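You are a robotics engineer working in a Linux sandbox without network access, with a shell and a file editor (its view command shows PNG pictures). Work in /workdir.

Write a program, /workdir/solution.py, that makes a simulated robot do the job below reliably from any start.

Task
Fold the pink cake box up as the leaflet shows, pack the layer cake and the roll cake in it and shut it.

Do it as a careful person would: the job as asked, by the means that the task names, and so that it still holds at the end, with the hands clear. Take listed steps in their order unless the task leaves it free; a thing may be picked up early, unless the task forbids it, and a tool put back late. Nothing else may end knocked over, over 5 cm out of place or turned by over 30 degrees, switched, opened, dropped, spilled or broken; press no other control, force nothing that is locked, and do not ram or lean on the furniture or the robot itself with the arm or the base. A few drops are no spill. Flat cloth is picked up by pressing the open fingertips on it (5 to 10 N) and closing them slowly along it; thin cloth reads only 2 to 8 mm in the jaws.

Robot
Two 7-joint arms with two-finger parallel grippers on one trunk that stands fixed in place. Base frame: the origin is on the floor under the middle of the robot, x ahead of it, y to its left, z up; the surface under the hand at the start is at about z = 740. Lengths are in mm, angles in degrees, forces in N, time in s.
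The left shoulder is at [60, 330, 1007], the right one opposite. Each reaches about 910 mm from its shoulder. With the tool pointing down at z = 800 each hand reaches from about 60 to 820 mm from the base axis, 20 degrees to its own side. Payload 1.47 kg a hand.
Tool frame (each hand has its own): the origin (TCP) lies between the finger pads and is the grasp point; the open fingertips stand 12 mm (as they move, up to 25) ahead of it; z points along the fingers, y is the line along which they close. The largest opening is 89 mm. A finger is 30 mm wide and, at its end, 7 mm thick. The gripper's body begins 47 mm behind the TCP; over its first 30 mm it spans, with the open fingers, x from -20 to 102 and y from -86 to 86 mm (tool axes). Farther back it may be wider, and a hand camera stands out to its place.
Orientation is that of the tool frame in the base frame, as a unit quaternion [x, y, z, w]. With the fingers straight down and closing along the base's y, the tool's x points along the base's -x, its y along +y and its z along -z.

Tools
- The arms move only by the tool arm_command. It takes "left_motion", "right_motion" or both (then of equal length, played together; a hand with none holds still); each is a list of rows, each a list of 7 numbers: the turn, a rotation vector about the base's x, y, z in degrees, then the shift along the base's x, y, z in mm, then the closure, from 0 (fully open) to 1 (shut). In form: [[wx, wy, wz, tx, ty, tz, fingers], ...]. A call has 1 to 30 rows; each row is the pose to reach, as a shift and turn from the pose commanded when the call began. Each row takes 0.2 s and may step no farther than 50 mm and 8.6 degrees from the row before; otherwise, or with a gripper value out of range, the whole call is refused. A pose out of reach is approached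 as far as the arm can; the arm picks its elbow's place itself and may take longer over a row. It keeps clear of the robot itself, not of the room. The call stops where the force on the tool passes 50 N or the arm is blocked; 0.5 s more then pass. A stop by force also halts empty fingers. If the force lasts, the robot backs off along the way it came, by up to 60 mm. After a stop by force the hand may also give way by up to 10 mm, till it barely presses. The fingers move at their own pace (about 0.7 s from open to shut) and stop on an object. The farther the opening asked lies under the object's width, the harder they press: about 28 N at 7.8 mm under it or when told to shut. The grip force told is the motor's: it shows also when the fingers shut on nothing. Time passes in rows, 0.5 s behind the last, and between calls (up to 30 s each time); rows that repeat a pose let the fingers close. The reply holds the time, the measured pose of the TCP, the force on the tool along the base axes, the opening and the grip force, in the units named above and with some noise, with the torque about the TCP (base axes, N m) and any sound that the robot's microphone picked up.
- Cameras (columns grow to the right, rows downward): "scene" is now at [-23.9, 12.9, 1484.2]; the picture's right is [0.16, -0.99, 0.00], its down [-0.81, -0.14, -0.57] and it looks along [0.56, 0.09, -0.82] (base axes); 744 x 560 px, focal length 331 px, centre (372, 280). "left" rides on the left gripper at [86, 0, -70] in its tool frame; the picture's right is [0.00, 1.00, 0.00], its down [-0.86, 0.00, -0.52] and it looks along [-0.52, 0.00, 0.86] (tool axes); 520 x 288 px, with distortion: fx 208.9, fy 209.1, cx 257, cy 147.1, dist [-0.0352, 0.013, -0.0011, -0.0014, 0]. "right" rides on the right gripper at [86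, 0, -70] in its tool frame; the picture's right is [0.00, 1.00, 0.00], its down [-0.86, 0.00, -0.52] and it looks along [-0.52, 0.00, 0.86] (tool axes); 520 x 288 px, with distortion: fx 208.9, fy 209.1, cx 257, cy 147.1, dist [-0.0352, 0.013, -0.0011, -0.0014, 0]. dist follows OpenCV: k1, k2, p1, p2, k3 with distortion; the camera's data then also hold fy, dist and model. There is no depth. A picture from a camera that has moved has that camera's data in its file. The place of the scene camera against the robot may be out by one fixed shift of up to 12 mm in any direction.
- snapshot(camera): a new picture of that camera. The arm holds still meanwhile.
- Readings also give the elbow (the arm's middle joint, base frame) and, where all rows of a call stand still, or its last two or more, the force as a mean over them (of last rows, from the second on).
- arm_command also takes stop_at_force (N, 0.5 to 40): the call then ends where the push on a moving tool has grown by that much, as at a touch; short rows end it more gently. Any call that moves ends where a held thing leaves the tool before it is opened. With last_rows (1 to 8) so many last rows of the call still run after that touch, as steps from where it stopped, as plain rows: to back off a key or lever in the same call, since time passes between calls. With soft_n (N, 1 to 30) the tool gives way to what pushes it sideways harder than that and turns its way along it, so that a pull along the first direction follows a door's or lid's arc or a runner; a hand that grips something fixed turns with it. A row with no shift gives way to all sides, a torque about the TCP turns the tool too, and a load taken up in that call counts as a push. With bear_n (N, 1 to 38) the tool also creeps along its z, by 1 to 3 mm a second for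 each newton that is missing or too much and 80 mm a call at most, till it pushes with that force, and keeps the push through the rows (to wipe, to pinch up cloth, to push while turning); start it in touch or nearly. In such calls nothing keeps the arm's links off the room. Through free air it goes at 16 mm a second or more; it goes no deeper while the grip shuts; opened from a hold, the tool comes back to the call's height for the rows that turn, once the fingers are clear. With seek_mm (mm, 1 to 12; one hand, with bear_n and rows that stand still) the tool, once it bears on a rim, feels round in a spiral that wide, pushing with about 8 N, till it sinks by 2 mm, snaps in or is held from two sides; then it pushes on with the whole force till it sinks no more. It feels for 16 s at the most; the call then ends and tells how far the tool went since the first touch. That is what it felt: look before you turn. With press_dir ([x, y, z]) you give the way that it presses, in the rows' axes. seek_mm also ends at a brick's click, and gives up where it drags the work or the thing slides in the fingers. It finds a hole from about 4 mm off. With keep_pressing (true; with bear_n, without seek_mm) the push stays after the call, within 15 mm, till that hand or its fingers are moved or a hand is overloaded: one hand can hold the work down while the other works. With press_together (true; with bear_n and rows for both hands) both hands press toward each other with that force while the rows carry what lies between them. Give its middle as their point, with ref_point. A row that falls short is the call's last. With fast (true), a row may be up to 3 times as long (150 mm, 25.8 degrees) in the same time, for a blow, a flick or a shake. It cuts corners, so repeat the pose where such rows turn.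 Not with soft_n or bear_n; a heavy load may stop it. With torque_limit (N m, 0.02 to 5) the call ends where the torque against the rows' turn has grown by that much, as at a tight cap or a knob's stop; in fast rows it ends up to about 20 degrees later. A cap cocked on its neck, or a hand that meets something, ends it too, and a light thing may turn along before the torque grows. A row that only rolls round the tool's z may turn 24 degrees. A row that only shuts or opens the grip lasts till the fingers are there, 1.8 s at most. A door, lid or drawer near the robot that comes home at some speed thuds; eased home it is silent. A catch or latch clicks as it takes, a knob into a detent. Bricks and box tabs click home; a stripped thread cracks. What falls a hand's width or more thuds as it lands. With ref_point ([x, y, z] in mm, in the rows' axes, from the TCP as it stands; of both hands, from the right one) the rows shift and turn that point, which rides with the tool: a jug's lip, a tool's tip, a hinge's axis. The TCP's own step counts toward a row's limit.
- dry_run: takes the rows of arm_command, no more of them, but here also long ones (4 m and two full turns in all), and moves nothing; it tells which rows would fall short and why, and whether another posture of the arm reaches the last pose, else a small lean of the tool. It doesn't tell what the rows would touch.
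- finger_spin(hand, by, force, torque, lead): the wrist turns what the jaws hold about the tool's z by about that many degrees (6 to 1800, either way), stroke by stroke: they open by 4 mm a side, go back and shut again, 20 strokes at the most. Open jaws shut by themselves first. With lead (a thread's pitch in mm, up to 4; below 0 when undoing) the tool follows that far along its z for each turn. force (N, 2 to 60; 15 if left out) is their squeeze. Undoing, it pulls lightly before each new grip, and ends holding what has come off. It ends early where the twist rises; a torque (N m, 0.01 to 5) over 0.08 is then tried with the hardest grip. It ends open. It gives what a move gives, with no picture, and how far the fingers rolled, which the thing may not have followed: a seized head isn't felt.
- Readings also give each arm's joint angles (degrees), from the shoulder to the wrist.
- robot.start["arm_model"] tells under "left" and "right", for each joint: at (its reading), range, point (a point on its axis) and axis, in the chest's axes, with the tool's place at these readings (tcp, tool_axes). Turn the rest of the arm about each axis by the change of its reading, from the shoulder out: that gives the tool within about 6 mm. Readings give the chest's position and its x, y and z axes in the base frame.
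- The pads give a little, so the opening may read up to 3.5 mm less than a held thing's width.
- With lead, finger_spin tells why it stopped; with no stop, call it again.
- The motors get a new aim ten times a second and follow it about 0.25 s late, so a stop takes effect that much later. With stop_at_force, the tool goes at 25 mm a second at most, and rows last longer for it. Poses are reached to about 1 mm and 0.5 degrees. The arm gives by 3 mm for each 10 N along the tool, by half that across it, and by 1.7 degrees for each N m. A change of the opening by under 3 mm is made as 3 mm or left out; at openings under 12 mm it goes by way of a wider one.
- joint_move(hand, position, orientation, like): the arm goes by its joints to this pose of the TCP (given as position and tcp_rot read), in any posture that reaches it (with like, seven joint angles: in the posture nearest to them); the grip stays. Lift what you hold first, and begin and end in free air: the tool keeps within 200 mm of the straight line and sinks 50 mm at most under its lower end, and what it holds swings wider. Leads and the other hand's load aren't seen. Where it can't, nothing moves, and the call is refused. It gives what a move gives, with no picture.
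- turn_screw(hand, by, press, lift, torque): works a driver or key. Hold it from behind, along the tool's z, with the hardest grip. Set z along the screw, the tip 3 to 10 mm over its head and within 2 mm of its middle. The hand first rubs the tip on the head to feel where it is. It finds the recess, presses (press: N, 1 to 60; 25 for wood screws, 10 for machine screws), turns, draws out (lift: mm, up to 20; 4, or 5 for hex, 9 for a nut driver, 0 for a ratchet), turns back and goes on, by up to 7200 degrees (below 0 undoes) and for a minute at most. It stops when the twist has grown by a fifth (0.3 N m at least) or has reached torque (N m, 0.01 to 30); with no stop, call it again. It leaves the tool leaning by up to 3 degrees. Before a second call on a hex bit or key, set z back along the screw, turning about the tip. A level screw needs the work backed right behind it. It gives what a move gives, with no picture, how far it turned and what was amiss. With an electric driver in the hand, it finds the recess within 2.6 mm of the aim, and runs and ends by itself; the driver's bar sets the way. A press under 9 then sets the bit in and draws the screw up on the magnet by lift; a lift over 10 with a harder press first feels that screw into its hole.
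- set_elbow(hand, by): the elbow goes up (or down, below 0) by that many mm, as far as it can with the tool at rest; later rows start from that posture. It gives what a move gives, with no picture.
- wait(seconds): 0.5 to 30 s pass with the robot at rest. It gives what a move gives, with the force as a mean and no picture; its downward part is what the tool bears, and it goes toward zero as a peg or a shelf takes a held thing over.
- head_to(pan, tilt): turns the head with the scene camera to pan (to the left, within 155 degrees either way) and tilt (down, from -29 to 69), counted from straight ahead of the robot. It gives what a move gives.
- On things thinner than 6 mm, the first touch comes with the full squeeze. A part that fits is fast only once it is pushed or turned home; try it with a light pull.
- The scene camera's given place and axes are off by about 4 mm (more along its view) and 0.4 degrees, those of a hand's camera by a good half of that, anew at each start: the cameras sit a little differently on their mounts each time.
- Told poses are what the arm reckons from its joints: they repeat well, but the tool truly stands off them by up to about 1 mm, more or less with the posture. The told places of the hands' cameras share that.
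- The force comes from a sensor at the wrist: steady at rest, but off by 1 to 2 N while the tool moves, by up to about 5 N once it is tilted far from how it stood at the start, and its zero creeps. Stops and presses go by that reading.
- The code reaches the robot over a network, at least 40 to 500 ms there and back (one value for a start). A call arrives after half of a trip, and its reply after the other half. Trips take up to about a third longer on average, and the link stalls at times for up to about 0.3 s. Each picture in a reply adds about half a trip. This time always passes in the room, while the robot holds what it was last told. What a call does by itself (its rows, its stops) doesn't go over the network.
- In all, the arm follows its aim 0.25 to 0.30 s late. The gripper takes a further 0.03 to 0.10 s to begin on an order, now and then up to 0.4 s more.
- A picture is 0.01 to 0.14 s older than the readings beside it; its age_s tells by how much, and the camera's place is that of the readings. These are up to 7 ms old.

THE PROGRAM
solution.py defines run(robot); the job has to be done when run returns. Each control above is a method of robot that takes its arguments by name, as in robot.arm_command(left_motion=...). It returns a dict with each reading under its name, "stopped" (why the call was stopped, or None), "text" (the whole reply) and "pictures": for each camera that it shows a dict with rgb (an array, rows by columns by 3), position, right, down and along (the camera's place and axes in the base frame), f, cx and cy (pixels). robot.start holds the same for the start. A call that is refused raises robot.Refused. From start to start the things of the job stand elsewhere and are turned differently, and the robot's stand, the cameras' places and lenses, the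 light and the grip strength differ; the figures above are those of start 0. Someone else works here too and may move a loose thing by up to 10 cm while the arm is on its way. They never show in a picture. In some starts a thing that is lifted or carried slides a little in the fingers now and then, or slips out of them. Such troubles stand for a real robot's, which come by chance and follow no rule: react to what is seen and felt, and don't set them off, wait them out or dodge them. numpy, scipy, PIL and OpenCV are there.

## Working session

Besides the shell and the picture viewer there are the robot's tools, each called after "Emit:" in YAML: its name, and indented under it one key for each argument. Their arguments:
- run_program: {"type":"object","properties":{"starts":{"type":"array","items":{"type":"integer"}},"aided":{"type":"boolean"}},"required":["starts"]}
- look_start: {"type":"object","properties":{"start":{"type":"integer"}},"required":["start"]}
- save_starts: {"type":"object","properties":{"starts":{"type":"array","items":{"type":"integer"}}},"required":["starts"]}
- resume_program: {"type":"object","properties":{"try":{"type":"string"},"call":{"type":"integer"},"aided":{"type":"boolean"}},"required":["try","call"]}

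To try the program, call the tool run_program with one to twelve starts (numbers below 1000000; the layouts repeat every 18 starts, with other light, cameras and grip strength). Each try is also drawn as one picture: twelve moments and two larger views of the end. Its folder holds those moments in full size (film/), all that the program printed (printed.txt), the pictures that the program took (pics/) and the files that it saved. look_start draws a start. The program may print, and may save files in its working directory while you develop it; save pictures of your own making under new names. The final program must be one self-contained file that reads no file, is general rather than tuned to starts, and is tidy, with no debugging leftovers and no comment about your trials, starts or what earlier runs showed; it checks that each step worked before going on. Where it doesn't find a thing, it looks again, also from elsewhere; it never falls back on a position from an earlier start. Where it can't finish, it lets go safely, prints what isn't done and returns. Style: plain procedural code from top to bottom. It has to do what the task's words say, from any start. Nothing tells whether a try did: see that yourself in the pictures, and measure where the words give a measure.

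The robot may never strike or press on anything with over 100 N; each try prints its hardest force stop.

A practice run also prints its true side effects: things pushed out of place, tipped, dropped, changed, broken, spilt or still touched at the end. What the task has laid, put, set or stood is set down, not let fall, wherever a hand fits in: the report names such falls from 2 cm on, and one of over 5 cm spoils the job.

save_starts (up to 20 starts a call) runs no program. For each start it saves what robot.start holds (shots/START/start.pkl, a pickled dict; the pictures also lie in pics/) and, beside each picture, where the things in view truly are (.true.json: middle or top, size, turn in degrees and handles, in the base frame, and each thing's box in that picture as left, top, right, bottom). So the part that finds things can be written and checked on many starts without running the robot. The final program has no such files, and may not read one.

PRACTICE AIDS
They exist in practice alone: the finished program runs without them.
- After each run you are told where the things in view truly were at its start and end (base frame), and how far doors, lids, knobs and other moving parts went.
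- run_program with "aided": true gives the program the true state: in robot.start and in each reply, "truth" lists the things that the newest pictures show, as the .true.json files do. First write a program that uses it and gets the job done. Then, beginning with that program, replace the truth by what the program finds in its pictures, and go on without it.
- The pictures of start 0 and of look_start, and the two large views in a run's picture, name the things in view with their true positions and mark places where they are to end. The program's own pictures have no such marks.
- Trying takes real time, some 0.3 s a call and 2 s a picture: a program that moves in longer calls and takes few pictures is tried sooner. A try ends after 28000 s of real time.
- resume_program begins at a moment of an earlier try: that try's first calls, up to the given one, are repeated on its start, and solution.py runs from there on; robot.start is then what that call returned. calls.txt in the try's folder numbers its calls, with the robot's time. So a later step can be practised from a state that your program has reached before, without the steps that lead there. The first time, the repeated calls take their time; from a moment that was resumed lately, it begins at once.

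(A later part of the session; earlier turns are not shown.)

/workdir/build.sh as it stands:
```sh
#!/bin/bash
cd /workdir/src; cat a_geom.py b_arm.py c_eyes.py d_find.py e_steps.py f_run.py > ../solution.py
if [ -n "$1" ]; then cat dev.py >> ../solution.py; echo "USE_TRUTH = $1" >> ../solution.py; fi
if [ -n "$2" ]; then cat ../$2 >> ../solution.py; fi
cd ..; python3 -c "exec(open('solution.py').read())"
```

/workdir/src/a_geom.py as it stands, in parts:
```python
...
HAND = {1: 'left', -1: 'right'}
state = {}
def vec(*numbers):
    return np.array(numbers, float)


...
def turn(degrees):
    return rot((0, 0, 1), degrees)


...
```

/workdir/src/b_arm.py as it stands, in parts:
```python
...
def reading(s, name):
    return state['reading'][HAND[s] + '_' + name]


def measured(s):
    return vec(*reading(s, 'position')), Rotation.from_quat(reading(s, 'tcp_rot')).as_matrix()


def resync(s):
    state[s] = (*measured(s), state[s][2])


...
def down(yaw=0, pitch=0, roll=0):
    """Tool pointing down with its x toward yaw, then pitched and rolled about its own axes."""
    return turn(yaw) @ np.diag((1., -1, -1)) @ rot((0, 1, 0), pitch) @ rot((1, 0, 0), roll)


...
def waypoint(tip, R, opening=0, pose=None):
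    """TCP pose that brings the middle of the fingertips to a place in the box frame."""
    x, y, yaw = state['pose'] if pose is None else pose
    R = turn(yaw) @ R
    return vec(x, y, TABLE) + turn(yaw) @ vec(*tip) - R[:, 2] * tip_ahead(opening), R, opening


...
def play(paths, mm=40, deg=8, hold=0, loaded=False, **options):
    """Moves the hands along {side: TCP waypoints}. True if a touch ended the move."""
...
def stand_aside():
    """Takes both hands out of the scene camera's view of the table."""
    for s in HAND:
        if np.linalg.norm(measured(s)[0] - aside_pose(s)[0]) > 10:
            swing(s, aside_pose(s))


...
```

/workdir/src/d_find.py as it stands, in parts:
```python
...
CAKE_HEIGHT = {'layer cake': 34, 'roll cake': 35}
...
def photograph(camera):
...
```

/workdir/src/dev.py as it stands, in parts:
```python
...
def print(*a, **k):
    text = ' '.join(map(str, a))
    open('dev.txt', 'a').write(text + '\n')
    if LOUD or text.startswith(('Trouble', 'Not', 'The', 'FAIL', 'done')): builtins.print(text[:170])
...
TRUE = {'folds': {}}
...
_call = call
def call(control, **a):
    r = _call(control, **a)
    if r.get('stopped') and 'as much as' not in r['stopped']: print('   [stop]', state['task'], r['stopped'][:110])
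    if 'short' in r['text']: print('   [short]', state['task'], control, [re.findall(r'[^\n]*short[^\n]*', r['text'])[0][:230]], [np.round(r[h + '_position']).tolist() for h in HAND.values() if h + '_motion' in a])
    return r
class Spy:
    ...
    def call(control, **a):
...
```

Emit:
resume_program:
  try: "064_start4"
  call: 187
  aided: true

```text
start 4: the program ran to its end; ended at 672 s after 35 calls; force stops 0; side effects: layer cake broken; roll cake broken; picture: runs/067_start4/film.png
truly, at the start (base frame, mm): pink cake box middle [562.0, -28.0, 741.0], turned -108.0 degrees; layer cake middle [671.0, 388.0, 769.0], turned -150.0 degrees; pink cake box inside top [566.0, -29.0, 742.0], turned -108.0 degrees; roll cake middle [711.0, -298.0, 769.0], turned -155.0 degrees; pink cake box left front ear middle [513.0, 116.0, 741.0], turned to -0.0 degrees (shut 90.0, open 0.0); pink cake box front wall middle [474.0, 1.0, 741.0], turned to 0.0 degrees (shut 90.0, open 0.0); pink cake box left outer wall middle [601.0, 91.0, 741.0], turned to 0.0 degrees (shut 90.0, open 0.0); pink cake box left wall top middle [610.0, 121.0, 741.0], turned to 0.0 degrees (shut 90.0, open 0.0); pink cake box left inner wall middle [620.0, 150.0, 741.0], turned to 0.0 degrees (shut 90.0, open 0.0); pink cake box right front ear middle [438.0, -115.0, 741.0], turned to -0.0 degrees (shut 90.0, open 0.0); pink cake box left back ear middle [686.0, 60.0, 741.0], turned to 0.0 degrees (shut 90.0, open 0.0); pink cake box back wall middle [650.0, -57.0, 741.0], turned to -0.0 degrees (shut 90.0, open 0.0); pink cake box right outer wall middle [523.0, -147.0, 741.0], turned to 0.0 degrees (shut 90.0, open 0.0); pink cake box right wall top middle [513.0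, -176.0, 741.0], turned to 0.0 degrees (shut 90.0, open 0.0); black work board middle [671.0, 388.0, 746.0], turned -150.0 degrees
truly, at the end (base frame, mm): pink cake box middle [488.0, -3.0, 741.0], turned -92.0 degrees; layer cake middle [671.0, 389.0, 769.0], turned -150.0 degrees; pink cake box inside top [492.0, -3.0, 742.0], turned -92.0 degrees; roll cake middle [712.0, -299.0, 769.0], turned -155.0 degrees; black work board middle [671.0, 388.0, 746.0], turned -150.0 degrees; pink cake box left lid wing middle [537.0, 89.0, 865.0], turned to 73.0 degrees (shut 90.0, open 0.0); pink cake box left wall top middle [492.0, 91.0, 799.0], turned to 89.1 degrees (shut 90.0, open 0.0); pink cake box left outer wall middle [492.0, 93.0, 770.0], turned to 89.5 degrees (shut 90.0, open 0.0); pink cake box left inner wall middle [492.0, 88.0, 771.0], turned to 90.4 degrees (shut 90.0, open 0.0); pink cake box lid middle [554.0, -6.0, 861.0], turned to -1.2 degrees (shut 90.0, open 0.0); pink cake box tuck flap middle [538.0, -5.0, 942.0], turned to 46.3 degrees (shut 90.0, open 0.0); pink cake box right wall top middle [484.0, -97.0, 799.0], turned to 88.5 degrees (shut 90.0, open 0.0); pink cake box right lid wing middle [529.0, -89.0, 865.0], turned to 97.7 degrees (shut 90.0, open 0.0); pink cake box back wall middle [552.0, -6.0, 770.0], turned to 89.2 degrees (shut 90.0, open 0.0); pink cake box right front ear middle [449.0, -95.0, 769.0], turned to 89.6 degrees (shut 90.0, open 0.0); pink cake box right inner wall middle [484.0, -94.0, 771.0], turned to 90.8 degrees (shut 90.0, open 0.0)
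truly, parts that move: pink cake box left front ear turns from 90 (shut) to 0 (open) degrees: -0 at the start, -0 to 89.6 on the way, 89.6 at the end; pink cake box front wall turns from 90 (shut) to 0 (open) degrees: 0 at the start, 0 to 89.9 on the way, 89.9 at the end; pink cake box left outer wall turns from 90 (shut) to 0 (open) degrees: 0 at the start, 0 to 89.5 on the way, 89.5 at the end; pink cake box left wall top turns from 90 (shut) to 0 (open) degrees: 0 at the start, 0 to 89.1 on the way, 89.1 at the end; pink cake box left inner wall turns from 90 (shut) to 0 (open) degrees: 0 at the start, 0 to 90.4 on the way, 90.4 at the end; pink cake box right front ear turns from 90 (shut) to 0 (open) degrees: -0 at the start, -0 to 89.6 on the way, 89.6 at the end; pink cake box left back ear turns from 90 (shut) to 0 (open) degrees: 0 at the start, 0 to 0 on the way, 0 at the end; pink cake box back wall turns from 90 (shut) to 0 (open) degrees: -0 at the start, -0 to 89.2 on the way, 89.2 at the end
      scene roll  [ 711. -298.  752. -155.] err [ 1.   3.2  0.  -1. ]
s 2.2/35.4 s 3.5/34.3 s 3.9/34.7 s 4.0/34.0 s 3.7/34.3 s 3.5/34.3 s 3.4/34.7    [stop] fold the right wing stopped in row 11 (right hand): the held thing left the tool; the commanded pose is now the measured one
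s 1.8/35.4 
      scene layer [ 671.  388.  752. -150.] err [-1.8 -4.8  0.   0.6]
   [stop] fold the right wing stopped in row 11 (left hand): the held thing left the tool; the commanded pose is now the measured one
s 4.0/35.7 s 3.9/35.7 s 1.8/35.4 
done
```

```bash
cd /workdir && cat > x1.py <<'E'
def cake_truth(name):
    t = state['reading'].get('truth') or []; t = t.get('things', t) if isinstance(t, dict) else t
    return next((x for x in t if x['name'] == name), None)
def pack_and_shut():
    stand_aside(); photograph('scene'); T = dict(TRUE)
    goal = {}
    for name, s, depth in (('roll cake', -1, 22), ('layer cake', 1, 17)):
        t = T[name]; yaw = s * ((s * t[3] + 135) % 180 - 135)
        goal[s] = [waypoint(vec(*t[:2], 12 + CAKE_HEIGHT[name] + above), down(yaw), 40, (0, 0, 0))[:2] for above in (60, -depth)]
    play({s: [(*g, 64) for g in goal[s]] for s in HAND}, mm=25, hold=2)
    for w in (39, 38, 37, 36, 35, 34):
        F = {1: [], -1: []}; W = {1: [], -1: []}
        for i in range(20 if w < 39 else 5):
            g = {s: (goal[s][1][0] + goal[s][1][1][:, 1] * np.random.uniform(-2, 2), goal[s][1][1]) for s in HAND}
            play({s: [(*g[s], 54)] for s in HAND}, hold=2)
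            play({s: [(*g[s], 45), (*g[s], 45), (*g[s], w)] for s in HAND}, hold=3)
            for s in HAND: F[s].append(reading(s, 'gripper_force')); W[s].append(reading(s, 'gripper_width'))
        for s in HAND: builtins.print(w, s, 'F', ' '.join('%.1f' % f for f in F[s]), 'w %.1f..%.1f' % (min(W[s]), max(W[s])))
    play({s: [(*goal[s][1], 60)] for s in HAND}, hold=3); play({s: [(*goal[s][0], 60)] for s in HAND})
E
python3 rs.py 064_start4 'pack the layer cake' '' x1.py
```

```text
call 187 t 582.3 after fold the right wing
```

Emit:
resume_program:
  try: "064_start4"
  call: 187
  aided: true

```text
start 4: the program ran to its end; ended at 1064 s after 238 calls; force stops 0; side effects: layer cake broken; roll cake broken; picture: runs/068_start4/film.png
truly, at the start (base frame, mm): pink cake box middle [562.0, -28.0, 741.0], turned -108.0 degrees; layer cake middle [671.0, 388.0, 769.0], turned -150.0 degrees; pink cake box inside top [566.0, -29.0, 742.0], turned -108.0 degrees; roll cake middle [711.0, -298.0, 769.0], turned -155.0 degrees; pink cake box left front ear middle [513.0, 116.0, 741.0], turned to -0.0 degrees (shut 90.0, open 0.0); pink cake box front wall middle [474.0, 1.0, 741.0], turned to 0.0 degrees (shut 90.0, open 0.0); pink cake box left outer wall middle [601.0, 91.0, 741.0], turned to 0.0 degrees (shut 90.0, open 0.0); pink cake box left wall top middle [610.0, 121.0, 741.0], turned to 0.0 degrees (shut 90.0, open 0.0); pink cake box left inner wall middle [620.0, 150.0, 741.0], turned to 0.0 degrees (shut 90.0, open 0.0); pink cake box right front ear middle [438.0, -115.0, 741.0], turned to -0.0 degrees (shut 90.0, open 0.0); pink cake box left back ear middle [686.0, 60.0, 741.0], turned to 0.0 degrees (shut 90.0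, open 0.0); pink cake box back wall middle [650.0, -57.0, 741.0], turned to -0.0 degrees (shut 90.0, open 0.0); pink cake box right outer wall middle [523.0, -147.0, 741.0], turned to 0.0 degrees (shut 90.0, open 0.0); pink cake box right wall top middle [513.0, -176.0, 741.0], turned to 0.0 degrees (shut 90.0, open 0.0); black work board middle [671.0, 388.0, 746.0], turned -150.0 degrees
truly, at the end (base frame, mm): pink cake box middle [488.0, -3.0, 741.0], turned -92.0 degrees; layer cake middle [675.0, 390.0, 769.0], turned -150.0 degrees; pink cake box inside top [492.0, -3.0, 742.0], turned -92.0 degrees; roll cake middle [711.0, -298.0, 769.0], turned -155.0 degrees; red work board middle [711.0, -298.0, 746.0], turned -155.0 degrees; black work board middle [672.0, 387.0, 746.0], turned -150.0 degrees; pink cake box right lid wing middle [529.0, -89.0, 865.0], turned to 97.7 degrees (shut 90.0, open 0.0); pink cake box right back ear middle [519.0, -98.0, 769.0], turned to 89.6 degrees (shut 90.0, open 0.0); pink cake box right wall top middle [484.0, -97.0, 799.0], turned to 88.5 degrees (shut 90.0, open 0.0); pink cake box right outer wall middle [484.0, -99.0, 770.0], turned to 89.5 degrees (shut 90.0, open 0.0); pink cake box right inner wall middle [484.0, -94.0, 771.0], turned to 90.8 degrees (shut 90.0, open 0.0); pink cake box left lid wing middle [537.0, 89.0, 865.0], turned to 73.0 degrees (shut 90.0, open 0.0); pink cake box lid middle [554.0, -6.0, 861.0], turned to -1.2 degrees (shut 90.0, open 0.0); pink cake box right front ear middle [449.0, -95.0, 769.0], turned to 89.6 degrees (shut 90.0, open 0.0); pink cake box back wall middle [552.0, -6.0, 770.0], turned to 89.2 degrees (shut 90.0, open 0.0); pink cake box tuck flap middle [538.0, -5.0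, 942.0], turned to 46.3 degrees (shut 90.0, open 0.0)
truly, parts that move: pink cake box left front ear turns from 90 (shut) to 0 (open) degrees: -0 at the start, -0 to 89.6 on the way, 89.6 at the end; pink cake box front wall turns from 90 (shut) to 0 (open) degrees: 0 at the start, 0 to 89.9 on the way, 89.9 at the end; pink cake box left outer wall turns from 90 (shut) to 0 (open) degrees: 0 at the start, 0 to 89.5 on the way, 89.5 at the end; pink cake box left wall top turns from 90 (shut) to 0 (open) degrees: 0 at the start, 0 to 89.1 on the way, 89.1 at the end; pink cake box left inner wall turns from 90 (shut) to 0 (open) degrees: 0 at the start, 0 to 90.4 on the way, 90.4 at the end; pink cake box right front ear turns from 90 (shut) to 0 (open) degrees: -0 at the start, -0 to 89.6 on the way, 89.6 at the end; pink cake box left back ear turns from 90 (shut) to 0 (open) degrees: 0 at the start, 0 to 0 on the way, 0 at the end; pink cake box back wall turns from 90 (shut) to 0 (open) degrees: -0 at the start, -0 to 89.2 on the way, 89.2 at the end
6 (left hand): the held thing left the tool; the commanded pose is now the measured one
   [stop] fold the right wing stopped in row 6 (left hand): the held thing left the tool; the commanded pose is now the measured one
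37 1 F 1.4 2.2 1.5 2.9 1.0 1.8 1.9 1.0 1.9 1.1 1.4 1.1 2.2 1.0 0.9 0.6 0.8 1.4 0.2 0.4 w 36.0..37.1
37 -1 F 1.9 2.6 1.9 2.3 1.1 1.9 1.4 1.7 1.9 2.6 2.0 2.0 1.9 1.5 1.8 1.1 1.4 2.1 1.5 2.1 w 36.0..37.1
   [stop] fold the right wing stopped in row 6 (right hand): the held thing left the tool; the commanded pose is now the measured one
   [stop] fold the right wing stopped in row 6 (right hand): the held thing left the tool; the commanded pose is now the measured one
   [stop] fold the right wing stopped in row 6 (right hand): the held thing left the tool; the commanded pose is now the measured one
   [stop] fold the right wing stopped in row 6 (right hand): the held thing left the tool; the commanded pose is now the measured one
36 1 F 1.4 1.1 1.5 2.3 1.5 1.1 1.0 0.9 1.9 2.1 3.0 1.7 1.8 1.6 1.7 2.7 1.9 1.5 1.5 1.5 w 35.4..36.4
36 -1 F 1.2 1.1 2.4 1.5 2.2 1.6 0.4 1.6 1.1 1.4 1.2 2.0 1.5 1.3 2.3 1.4 1.3 1.2 1.6 1.8 w 35.4..36.7
   [stop] fold the right wing stopped in row 6 (right hand): the held thing left the tool; the commanded pose is now the measured one
   [stop] fold the right wing stopped in row 6 (right hand): the held thing left the tool; the commanded pose is now the measured one
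   [stop] fold the right wing stopped in row 6 (left hand): the held thing left the tool; the commanded pose is now the measured one
35 1 F 1.8 2.1 2.3 2.3 2.4 2.2 1.7 2.8 1.6 1.6 3.1 2.6 2.2 2.2 2.9 3.0 1.5 1.8 2.7 0.5 w 34.3..36.0
35 -1 F 2.0 2.6 2.0 2.1 1.2 1.4 1.9 1.9 1.9 2.8 1.3 2.0 1.7 1.8 2.5 1.4 0.9 1.6 1.8 1.7 w 34.3..35.7
   [stop] fold the right wing stopped in row 6 (left hand): the held thing left the tool; the commanded pose is now the measured one
   [stop] fold the right wing stopped in row 6 (left hand): the held thing left the tool; the commanded pose is now the measured one
   [stop] fold the right wing stopped in row 6 (left hand): the held thing left the tool; the commanded pose is now the measured one
   [stop] fold the right wing stopped in row 6 (right hand): the held thing left the tool; the commanded pose is now the measured one
34 1 F 1.8 2.1 1.5 1.2 0.7 1.1 1.4 1.9 1.7 1.9 1.7 2.2 0.9 2.0 1.6 2.1 2.2 2.2 0.2 2.2 w 33.3..34.3
34 -1 F 1.4 2.0 3.1 2.6 1.7 1.8 1.4 2.0 3.0 2.7 2.7 2.1 1.7 2.1 0.9 0.9 2.3 2.0 1.9 1.4 w 33.3..34.7
done
```

```bash
cd /workdir && cut -c1-140 runs/068_start4/printed.txt | sed 's/fold the right wing stopped in//; s/: the held.*//' | head -24; grep -rn "dent\|broken" runs/068_start4/*.txt | head; python3 - <<'E'
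import cv2,glob
fs=sorted(glob.glob('runs/068_start4/film/*')); print(fs)
E
```

```text
   [stop]  row 6 (left hand)
39 1 F 1.8 1.1 1.1 1.4 1.6 w 38.1..39.4
39 -1 F 1.5 1.3 1.5 1.5 1.7 w 38.1..39.1
   [stop]  row 6 (right hand)
   [stop]  row 6 (left hand)
   [stop]  row 6 (left hand)
   [stop]  row 6 (left hand)
   [stop]  row 5 (left hand)
   [stop]  row 6 (left hand)
38 1 F 1.4 2.3 2.2 1.8 1.5 1.8 0.9 0.8 1.2 1.3 1.4 1.8 1.4 0.6 1.2 1.8 0.8 0.5 0.8 0.7 w 36.4..38.4
38 -1 F 1.4 1.7 1.6 0.9 0.9 1.5 1.2 0.6 1.1 1.1 1.3 1.3 1.6 0.1 1.8 1.5 2.0 1.5 1.1 1.4 w 37.1..38.4
   [stop]  row 6 (left hand)
   [stop]  row 6 (left hand)
   [stop]  row 6 (left hand)
   [stop]  row 6 (left hand)
37 1 F 1.4 2.2 1.5 2.9 1.0 1.8 1.9 1.0 1.9 1.1 1.4 1.1 2.2 1.0 0.9 0.6 0.8 1.4 0.2 0.4 w 36.0..37.1
37 -1 F 1.9 2.6 1.9 2.3 1.1 1.9 1.4 1.7 1.9 2.6 2.0 2.0 1.9 1.5 1.8 1.1 1.4 2.1 1.5 2.1 w 36.0..37.1
   [stop]  row 6 (right hand)
   [stop]  row 6 (right hand)
   [stop]  row 6 (right hand)
   [stop]  row 6 (right hand)
36 1 F 1.4 1.1 1.5 2.3 1.5 1.1 1.0 0.9 1.9 2.1 3.0 1.7 1.8 1.6 1.7 2.7 1.9 1.5 1.5 1.5 w 35.4..36.4
36 -1 F 1.2 1.1 2.4 1.5 2.2 1.6 0.4 1.6 1.1 1.4 1.2 2.0 1.5 1.3 2.3 1.4 1.3 1.2 1.6 1.8 w 35.4..36.7
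   [stop]  row 6 (right hand)
['runs/068_start4/film/00_584s.png', 'runs/068_start4/film/01_584s.png', 'runs/068_start4/film/02_621s.png', 'runs/068_start4/film/03_654s.png', 'runs/068_start4/film/04_689s.png', 'runs/068_start4/film/05_726s.png', 'runs/068_start4/film/06_805s.png', 'runs/068_start4/film/07_848s.png', 'runs/068_start4/film/08_893s.png', 'runs/068_start4/film/09_941s.png', 'runs/068_start4/film/10_1045s.png', 'runs/068_start4/film/11_1064s.png']
```

```bash
cd /workdir && cat > x1.py <<'E'
def cake_truth(name):
    t = state['reading'].get('truth') or []; t = t.get('things', t) if isinstance(t, dict) else t
    return next((x for x in t if x['name'] == name), None)
def pack_and_shut():
    stand_aside(); photograph('scene'); T = dict(TRUE)
    goal = {}
    for name, s, depth in (('roll cake', -1, 22), ('layer cake', 1, 17)):
        t = T[name]; yaw = s * ((s * t[3] + 135) % 180 - 135)
        goal[s] = [waypoint(vec(*t[:2], 12 + CAKE_HEIGHT[name] + above), down(yaw), 40, (0, 0, 0))[:2] for above in (60, -depth)]
    play({s: [(*g, 64) for g in goal[s]] for s in HAND}, mm=25, hold=2)
    photograph('left'); builtins.print(cake_truth('layer cake'))
    for w in (38, 38, 38, 37, 37, 37):
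        play({s: [(*goal[s][1], 54)] for s in HAND}, hold=2)
        play({s: [(*goal[s][1], 45)] for s in HAND}, hold=2)
        rows = [[0, 0, 0, 0, 0, 0, 1 - w / 89]]
        out = []
        for i in range(4):
            r = _call('arm_command', left_motion=rows, right_motion=rows)
            out.append(' '.join('%.1f/%.1f' % (reading(s, 'gripper_force'), reading(s, 'gripper_width')) for s in HAND) + (' STOP' if r['stopped'] else ''))
        builtins.print(w, ' | '.join(out))
    photograph('left'); builtins.print(cake_truth('layer cake')); builtins.print(r['text'][:1200])
    play({s: [(*goal[s][1], 60)] for s in HAND}, hold=3); play({s: [(*goal[s][0], 60)] for s in HAND})
E
python3 rs.py 064_start4 'pack the layer cake' '' x1.py; python3 - <<'E'
import cv2,numpy as np
a=[cv2.imread('/workdir/runs/068_start4/film/'+f) for f in ('03_654s.png','11_1064s.png')]; print(a[0].shape)
cv2.imwrite('/workdir/tmp/m.png',np.hstack(a))
E
```

```text
call 187 t 582.3 after fold the right wing
(400, 640, 3)
```

Emit:
resume_program:
  try: "064_start4"
  call: 187
  aided: true

```text
start 4: the program ran to its end; ended at 650 s after 44 calls; force stops 0; side effects: none; picture: runs/069_start4/film.png
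truly, at the start (base frame, mm): pink cake box middle [562.0, -28.0, 741.0], turned -108.0 degrees; layer cake middle [671.0, 388.0, 769.0], turned -150.0 degrees; pink cake box inside top [566.0, -29.0, 742.0], turned -108.0 degrees; roll cake middle [711.0, -298.0, 769.0], turned -155.0 degrees; pink cake box left front ear middle [513.0, 116.0, 741.0], turned to -0.0 degrees (shut 90.0, open 0.0); pink cake box front wall middle [474.0, 1.0, 741.0], turned to 0.0 degrees (shut 90.0, open 0.0); pink cake box left outer wall middle [601.0, 91.0, 741.0], turned to 0.0 degrees (shut 90.0, open 0.0); pink cake box left wall top middle [610.0, 121.0, 741.0], turned to 0.0 degrees (shut 90.0, open 0.0); pink cake box left inner wall middle [620.0, 150.0, 741.0], turned to 0.0 degrees (shut 90.0, open 0.0); pink cake box right front ear middle [438.0, -115.0, 741.0], turned to -0.0 degrees (shut 90.0, open 0.0); pink cake box left back ear middle [686.0, 60.0, 741.0], turned to 0.0 degrees (shut 90.0, open 0.0); pink cake box back wall middle [650.0, -57.0, 741.0], turned to -0.0 degrees (shut 90.0, open 0.0); pink cake box right outer wall middle [523.0, -147.0, 741.0], turned to 0.0 degrees (shut 90.0, open 0.0); pink cake box right wall top middle [513.0, -176.0, 741.0], turned to 0.0 degrees (shut 90.0, open 0.0); black work board middle [671.0, 388.0, 746.0], turned -150.0 degrees
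truly, at the end (base frame, mm): pink cake box middle [488.0, -3.0, 741.0], turned -92.0 degrees; layer cake middle [671.0, 388.0, 769.0], turned -150.0 degrees; pink cake box inside top [492.0, -3.0, 742.0], turned -92.0 degrees; roll cake middle [711.0, -297.0, 769.0], turned -155.0 degrees; red work board middle [711.0, -298.0, 746.0], turned -155.0 degrees; black work board middle [671.0, 388.0, 746.0], turned -150.0 degrees; pink cake box right lid wing middle [529.0, -89.0, 865.0], turned to 97.7 degrees (shut 90.0, open 0.0); pink cake box right back ear middle [519.0, -98.0, 769.0], turned to 89.6 degrees (shut 90.0, open 0.0); pink cake box right wall top middle [484.0, -97.0, 799.0], turned to 88.5 degrees (shut 90.0, open 0.0); pink cake box right outer wall middle [484.0, -99.0, 770.0], turned to 89.5 degrees (shut 90.0, open 0.0); pink cake box right inner wall middle [484.0, -94.0, 771.0], turned to 90.8 degrees (shut 90.0, open 0.0); pink cake box left lid wing middle [537.0, 89.0, 865.0], turned to 73.0 degrees (shut 90.0, open 0.0); pink cake box lid middle [554.0, -6.0, 861.0], turned to -1.2 degrees (shut 90.0, open 0.0); pink cake box tuck flap middle [538.0, -5.0, 942.0], turned to 46.3 degrees (shut 90.0, open 0.0); pink cake box back wall middle [552.0, -6.0, 770.0], turned to 89.2 degrees (shut 90.0, open 0.0); pink cake box left wall top middle [492.0, 91.0, 799.0], turned to 89.1 degrees (shut 90.0, open 0.0)
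truly, parts that move: pink cake box left front ear turns from 90 (shut) to 0 (open) degrees: -0 at the start, -0 to 89.6 on the way, 89.6 at the end; pink cake box front wall turns from 90 (shut) to 0 (open) degrees: 0 at the start, 0 to 89.9 on the way, 89.9 at the end; pink cake box left outer wall turns from 90 (shut) to 0 (open) degrees: 0 at the start, 0 to 89.5 on the way, 89.5 at the end; pink cake box left wall top turns from 90 (shut) to 0 (open) degrees: 0 at the start, 0 to 89.1 on the way, 89.1 at the end; pink cake box left inner wall turns from 90 (shut) to 0 (open) degrees: 0 at the start, 0 to 90.4 on the way, 90.4 at the end; pink cake box right front ear turns from 90 (shut) to 0 (open) degrees: -0 at the start, -0 to 89.6 on the way, 89.6 at the end; pink cake box left back ear turns from 90 (shut) to 0 (open) degrees: 0 at the start, 0 to 0 on the way, 0 at the end; pink cake box back wall turns from 90 (shut) to 0 (open) degrees: -0 at the start, -0 to 89.2 on the way, 89.2 at the end
{'name': 'layer cake', 'centre': [671.0, 388.0, 769.0], 'size': [140.0, 42.0, 34.0], 'yaw': -150.0, 'tilt': 0, 'foot_top_z': [752.0, 786.0]}
38 2.2/37.7 1.6/37.7 | 2.0/37.7 2.0/37.7 | 2.2/37.7 2.2/37.7 | 1.9/37.7 1.6/37.7
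38 2.3/38.4 2.2/38.4 | 1.8/38.4 1.5/38.4 | 1.2/38.4 1.6/38.4 | 1.3/38.4 0.8/38.4
38 2.3/37.7 2.1/37.7 | 2.7/37.7 1.3/37.7 | 1.9/37.7 1.5/37.7 | 2.0/37.7 1.8/37.7
37 2.5/37.7 6.6/38.1 STOP | 2.2/37.7 0.8/37.1 STOP | 2.6/37.7 1.3/37.1 | 2.5/37.7 1.4/37.1
37 3.4/36.7 0.5/37.7 | 2.8/36.7 1.1/37.7 | 3.0/36.7 1.2/37.7 | 3.0/36.7 1.2/37.7
37 2.0/37.7 2.0/36.4 | 1.9/37.7 1.8/36.4 | 2.4/37.7 2.0/36.4 | 2.2/37.7 1.8/36.4
{'name': 'layer cake', 'centre': [671.0, 388.0, 769.0], 'size': [140.0, 42.0, 34.0], 'yaw': -150.0, 'tilt': 0, 'foot_top_z': [752.0, 786.0]}
time_s: 645.2
left_position: [670.8, 387.6, 794.0]
left_tcp_rot: [0.966, 0.257, -0.004, 0.0]
left_force: [0.1, 0.7, 2.3]
left_mean force: [0.07, 0.65, 2.13]
left_moment: [-0.12, -0.01, 0.01]
left_gripper_width: 37.7
left_gripper_force: 2.2
left_joint angles: [-10.3, 39.6, 6.1, 90.3, -4.9, 50.9, 27.3]
left_elbow: [284.1, 365.0, 1200.0]
right_position: [710.8, -297.7, 788.9]
right_tcp_rot: [0.976, 0.218, -0.001, -0.001]
right_force: [-0.4, 0.1, 0.4]
right_mean force: [-0.36, 0.17, 0.39]
right_moment: [-0.01, -0.09, -0.02]
right_gripper_width: 36.4
right_gripper_force: 1.8
right_joint angles: [-3.3, 47.6, 8.7, 77.5, -7.8, 55.6, -18.2]
right_elbow: [311.0, -336.8, 1166.0]
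left joints allow a turn about the tool's z of: [230.0, -180.0]
right joints allow a turn about the tool's z of: [220.0, -170.0]
chest position: [0.1, 0.0, 1007.2]
chest axes: [[1.0, 0.0, 0.0], [0.0, 1.0, 0.0], [0.0, 0.0, 1.0]]
head pan, tilt: [0.0, 56.9]
done
```

```bash
cd /workdir && cat > x1.py <<'E'
def cake_truth(name):
    t = state['reading'].get('truth') or []; t = t.get('things', t) if isinstance(t, dict) else t
    return next((x for x in t if x['name'] == name), None)
CAKES = {1: ('layer cake', 17), -1: ('roll cake', 22)}
def fold_box(): pass
def lay_out(): call('head_to', pan=0, tilt=57); stand_aside(); photograph('scene')
def pack_and_shut():
    x = TRUE['layer cake'][0]
    w = min({655: 39.5, 731: 38.5, 676: 37.5, 671: 38.5, 595: 36.5}.items(), key=lambda kv: abs(kv[0] - x))[1]
    T = {s: TRUE[CAKES[s][0]].copy() for s in HAND}
    def goal(s, above, off=0):
        t = T[s]; yaw = s * ((s * t[3] + 135) % 180 - 135)
        return waypoint(vec(*t[:2], 12 + CAKE_HEIGHT[CAKES[s][0]] + above) + turn(yaw) @ vec(0, off, 0), down(yaw), 40, (0, 0, 0))[:2]
    play({s: [(*goal(s, 60), 64)] for s in HAND}, hold=2)
    for h in HAND.values(): photograph(h)
    play({s: [(*goal(s, -CAKES[s][1]), 64)] for s in HAND}, mm=25)
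    out = {1: [], -1: []}
    def raw(rows):
        r = _call('arm_command', left_motion=rows, right_motion=rows)
        return {s: 'S' * (HAND[s] in (r['stopped'] or '')) for s in HAND}
    for i in range(24):
        for s in HAND:
            c = cake_truth(CAKES[s][0])
            if c: T[s] = vec(*c['centre'][:2], 0, c['yaw'])
        g = {s: goal(s, -CAKES[s][1], np.random.uniform(-2.5, 2.5)) for s in HAND}
        play({s: [(*g[s], 54)] for s in HAND}, hold=1)
        a = raw([[0, 0, 0, 0, 0, 0, 1 - o / 89] for o in (w + 7.5, w + 7.5, w + 3.5, w + 3.5, w, w, w)])
        raw([[0, 0, 0, 0, 0, 0, 1 - w / 89]])
        F = {s: reading(s, 'gripper_force') for s in HAND}
        b = raw([[0, 0, rz, dx, 0, z, 1 - w / 89] for rz, dx, z in ((0, 0, 6), (0, 0, 14), (8, -25, 14), (0, 0, 14), (-8, 25, 14), (0, 0, 14), (8, -25, 14), (0, 0, 14), (0, 0, 14))])
        for s in HAND:
            c = cake_truth(CAKES[s][0]); up = measured(s)[0][2] - g[s][0][2]
            out[s].append('%.1f%s%s:%d' % (F[s], a[s], b[s].lower(), round(up - (c['centre'][2] - 769)) if c else 99)); resync(s)
        play({s: [(*g[s], w)] for s in HAND}, mm=10, hold=1); play({s: [(*g[s], 54)] for s in HAND}, hold=2)
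    for s in HAND: builtins.print(w, CAKES[s][0], ' '.join(out[s]))
    play({s: [(*goal(s, 60), 54)] for s in HAND})
E
./build.sh False x1.py
```

```text
(no output)
```

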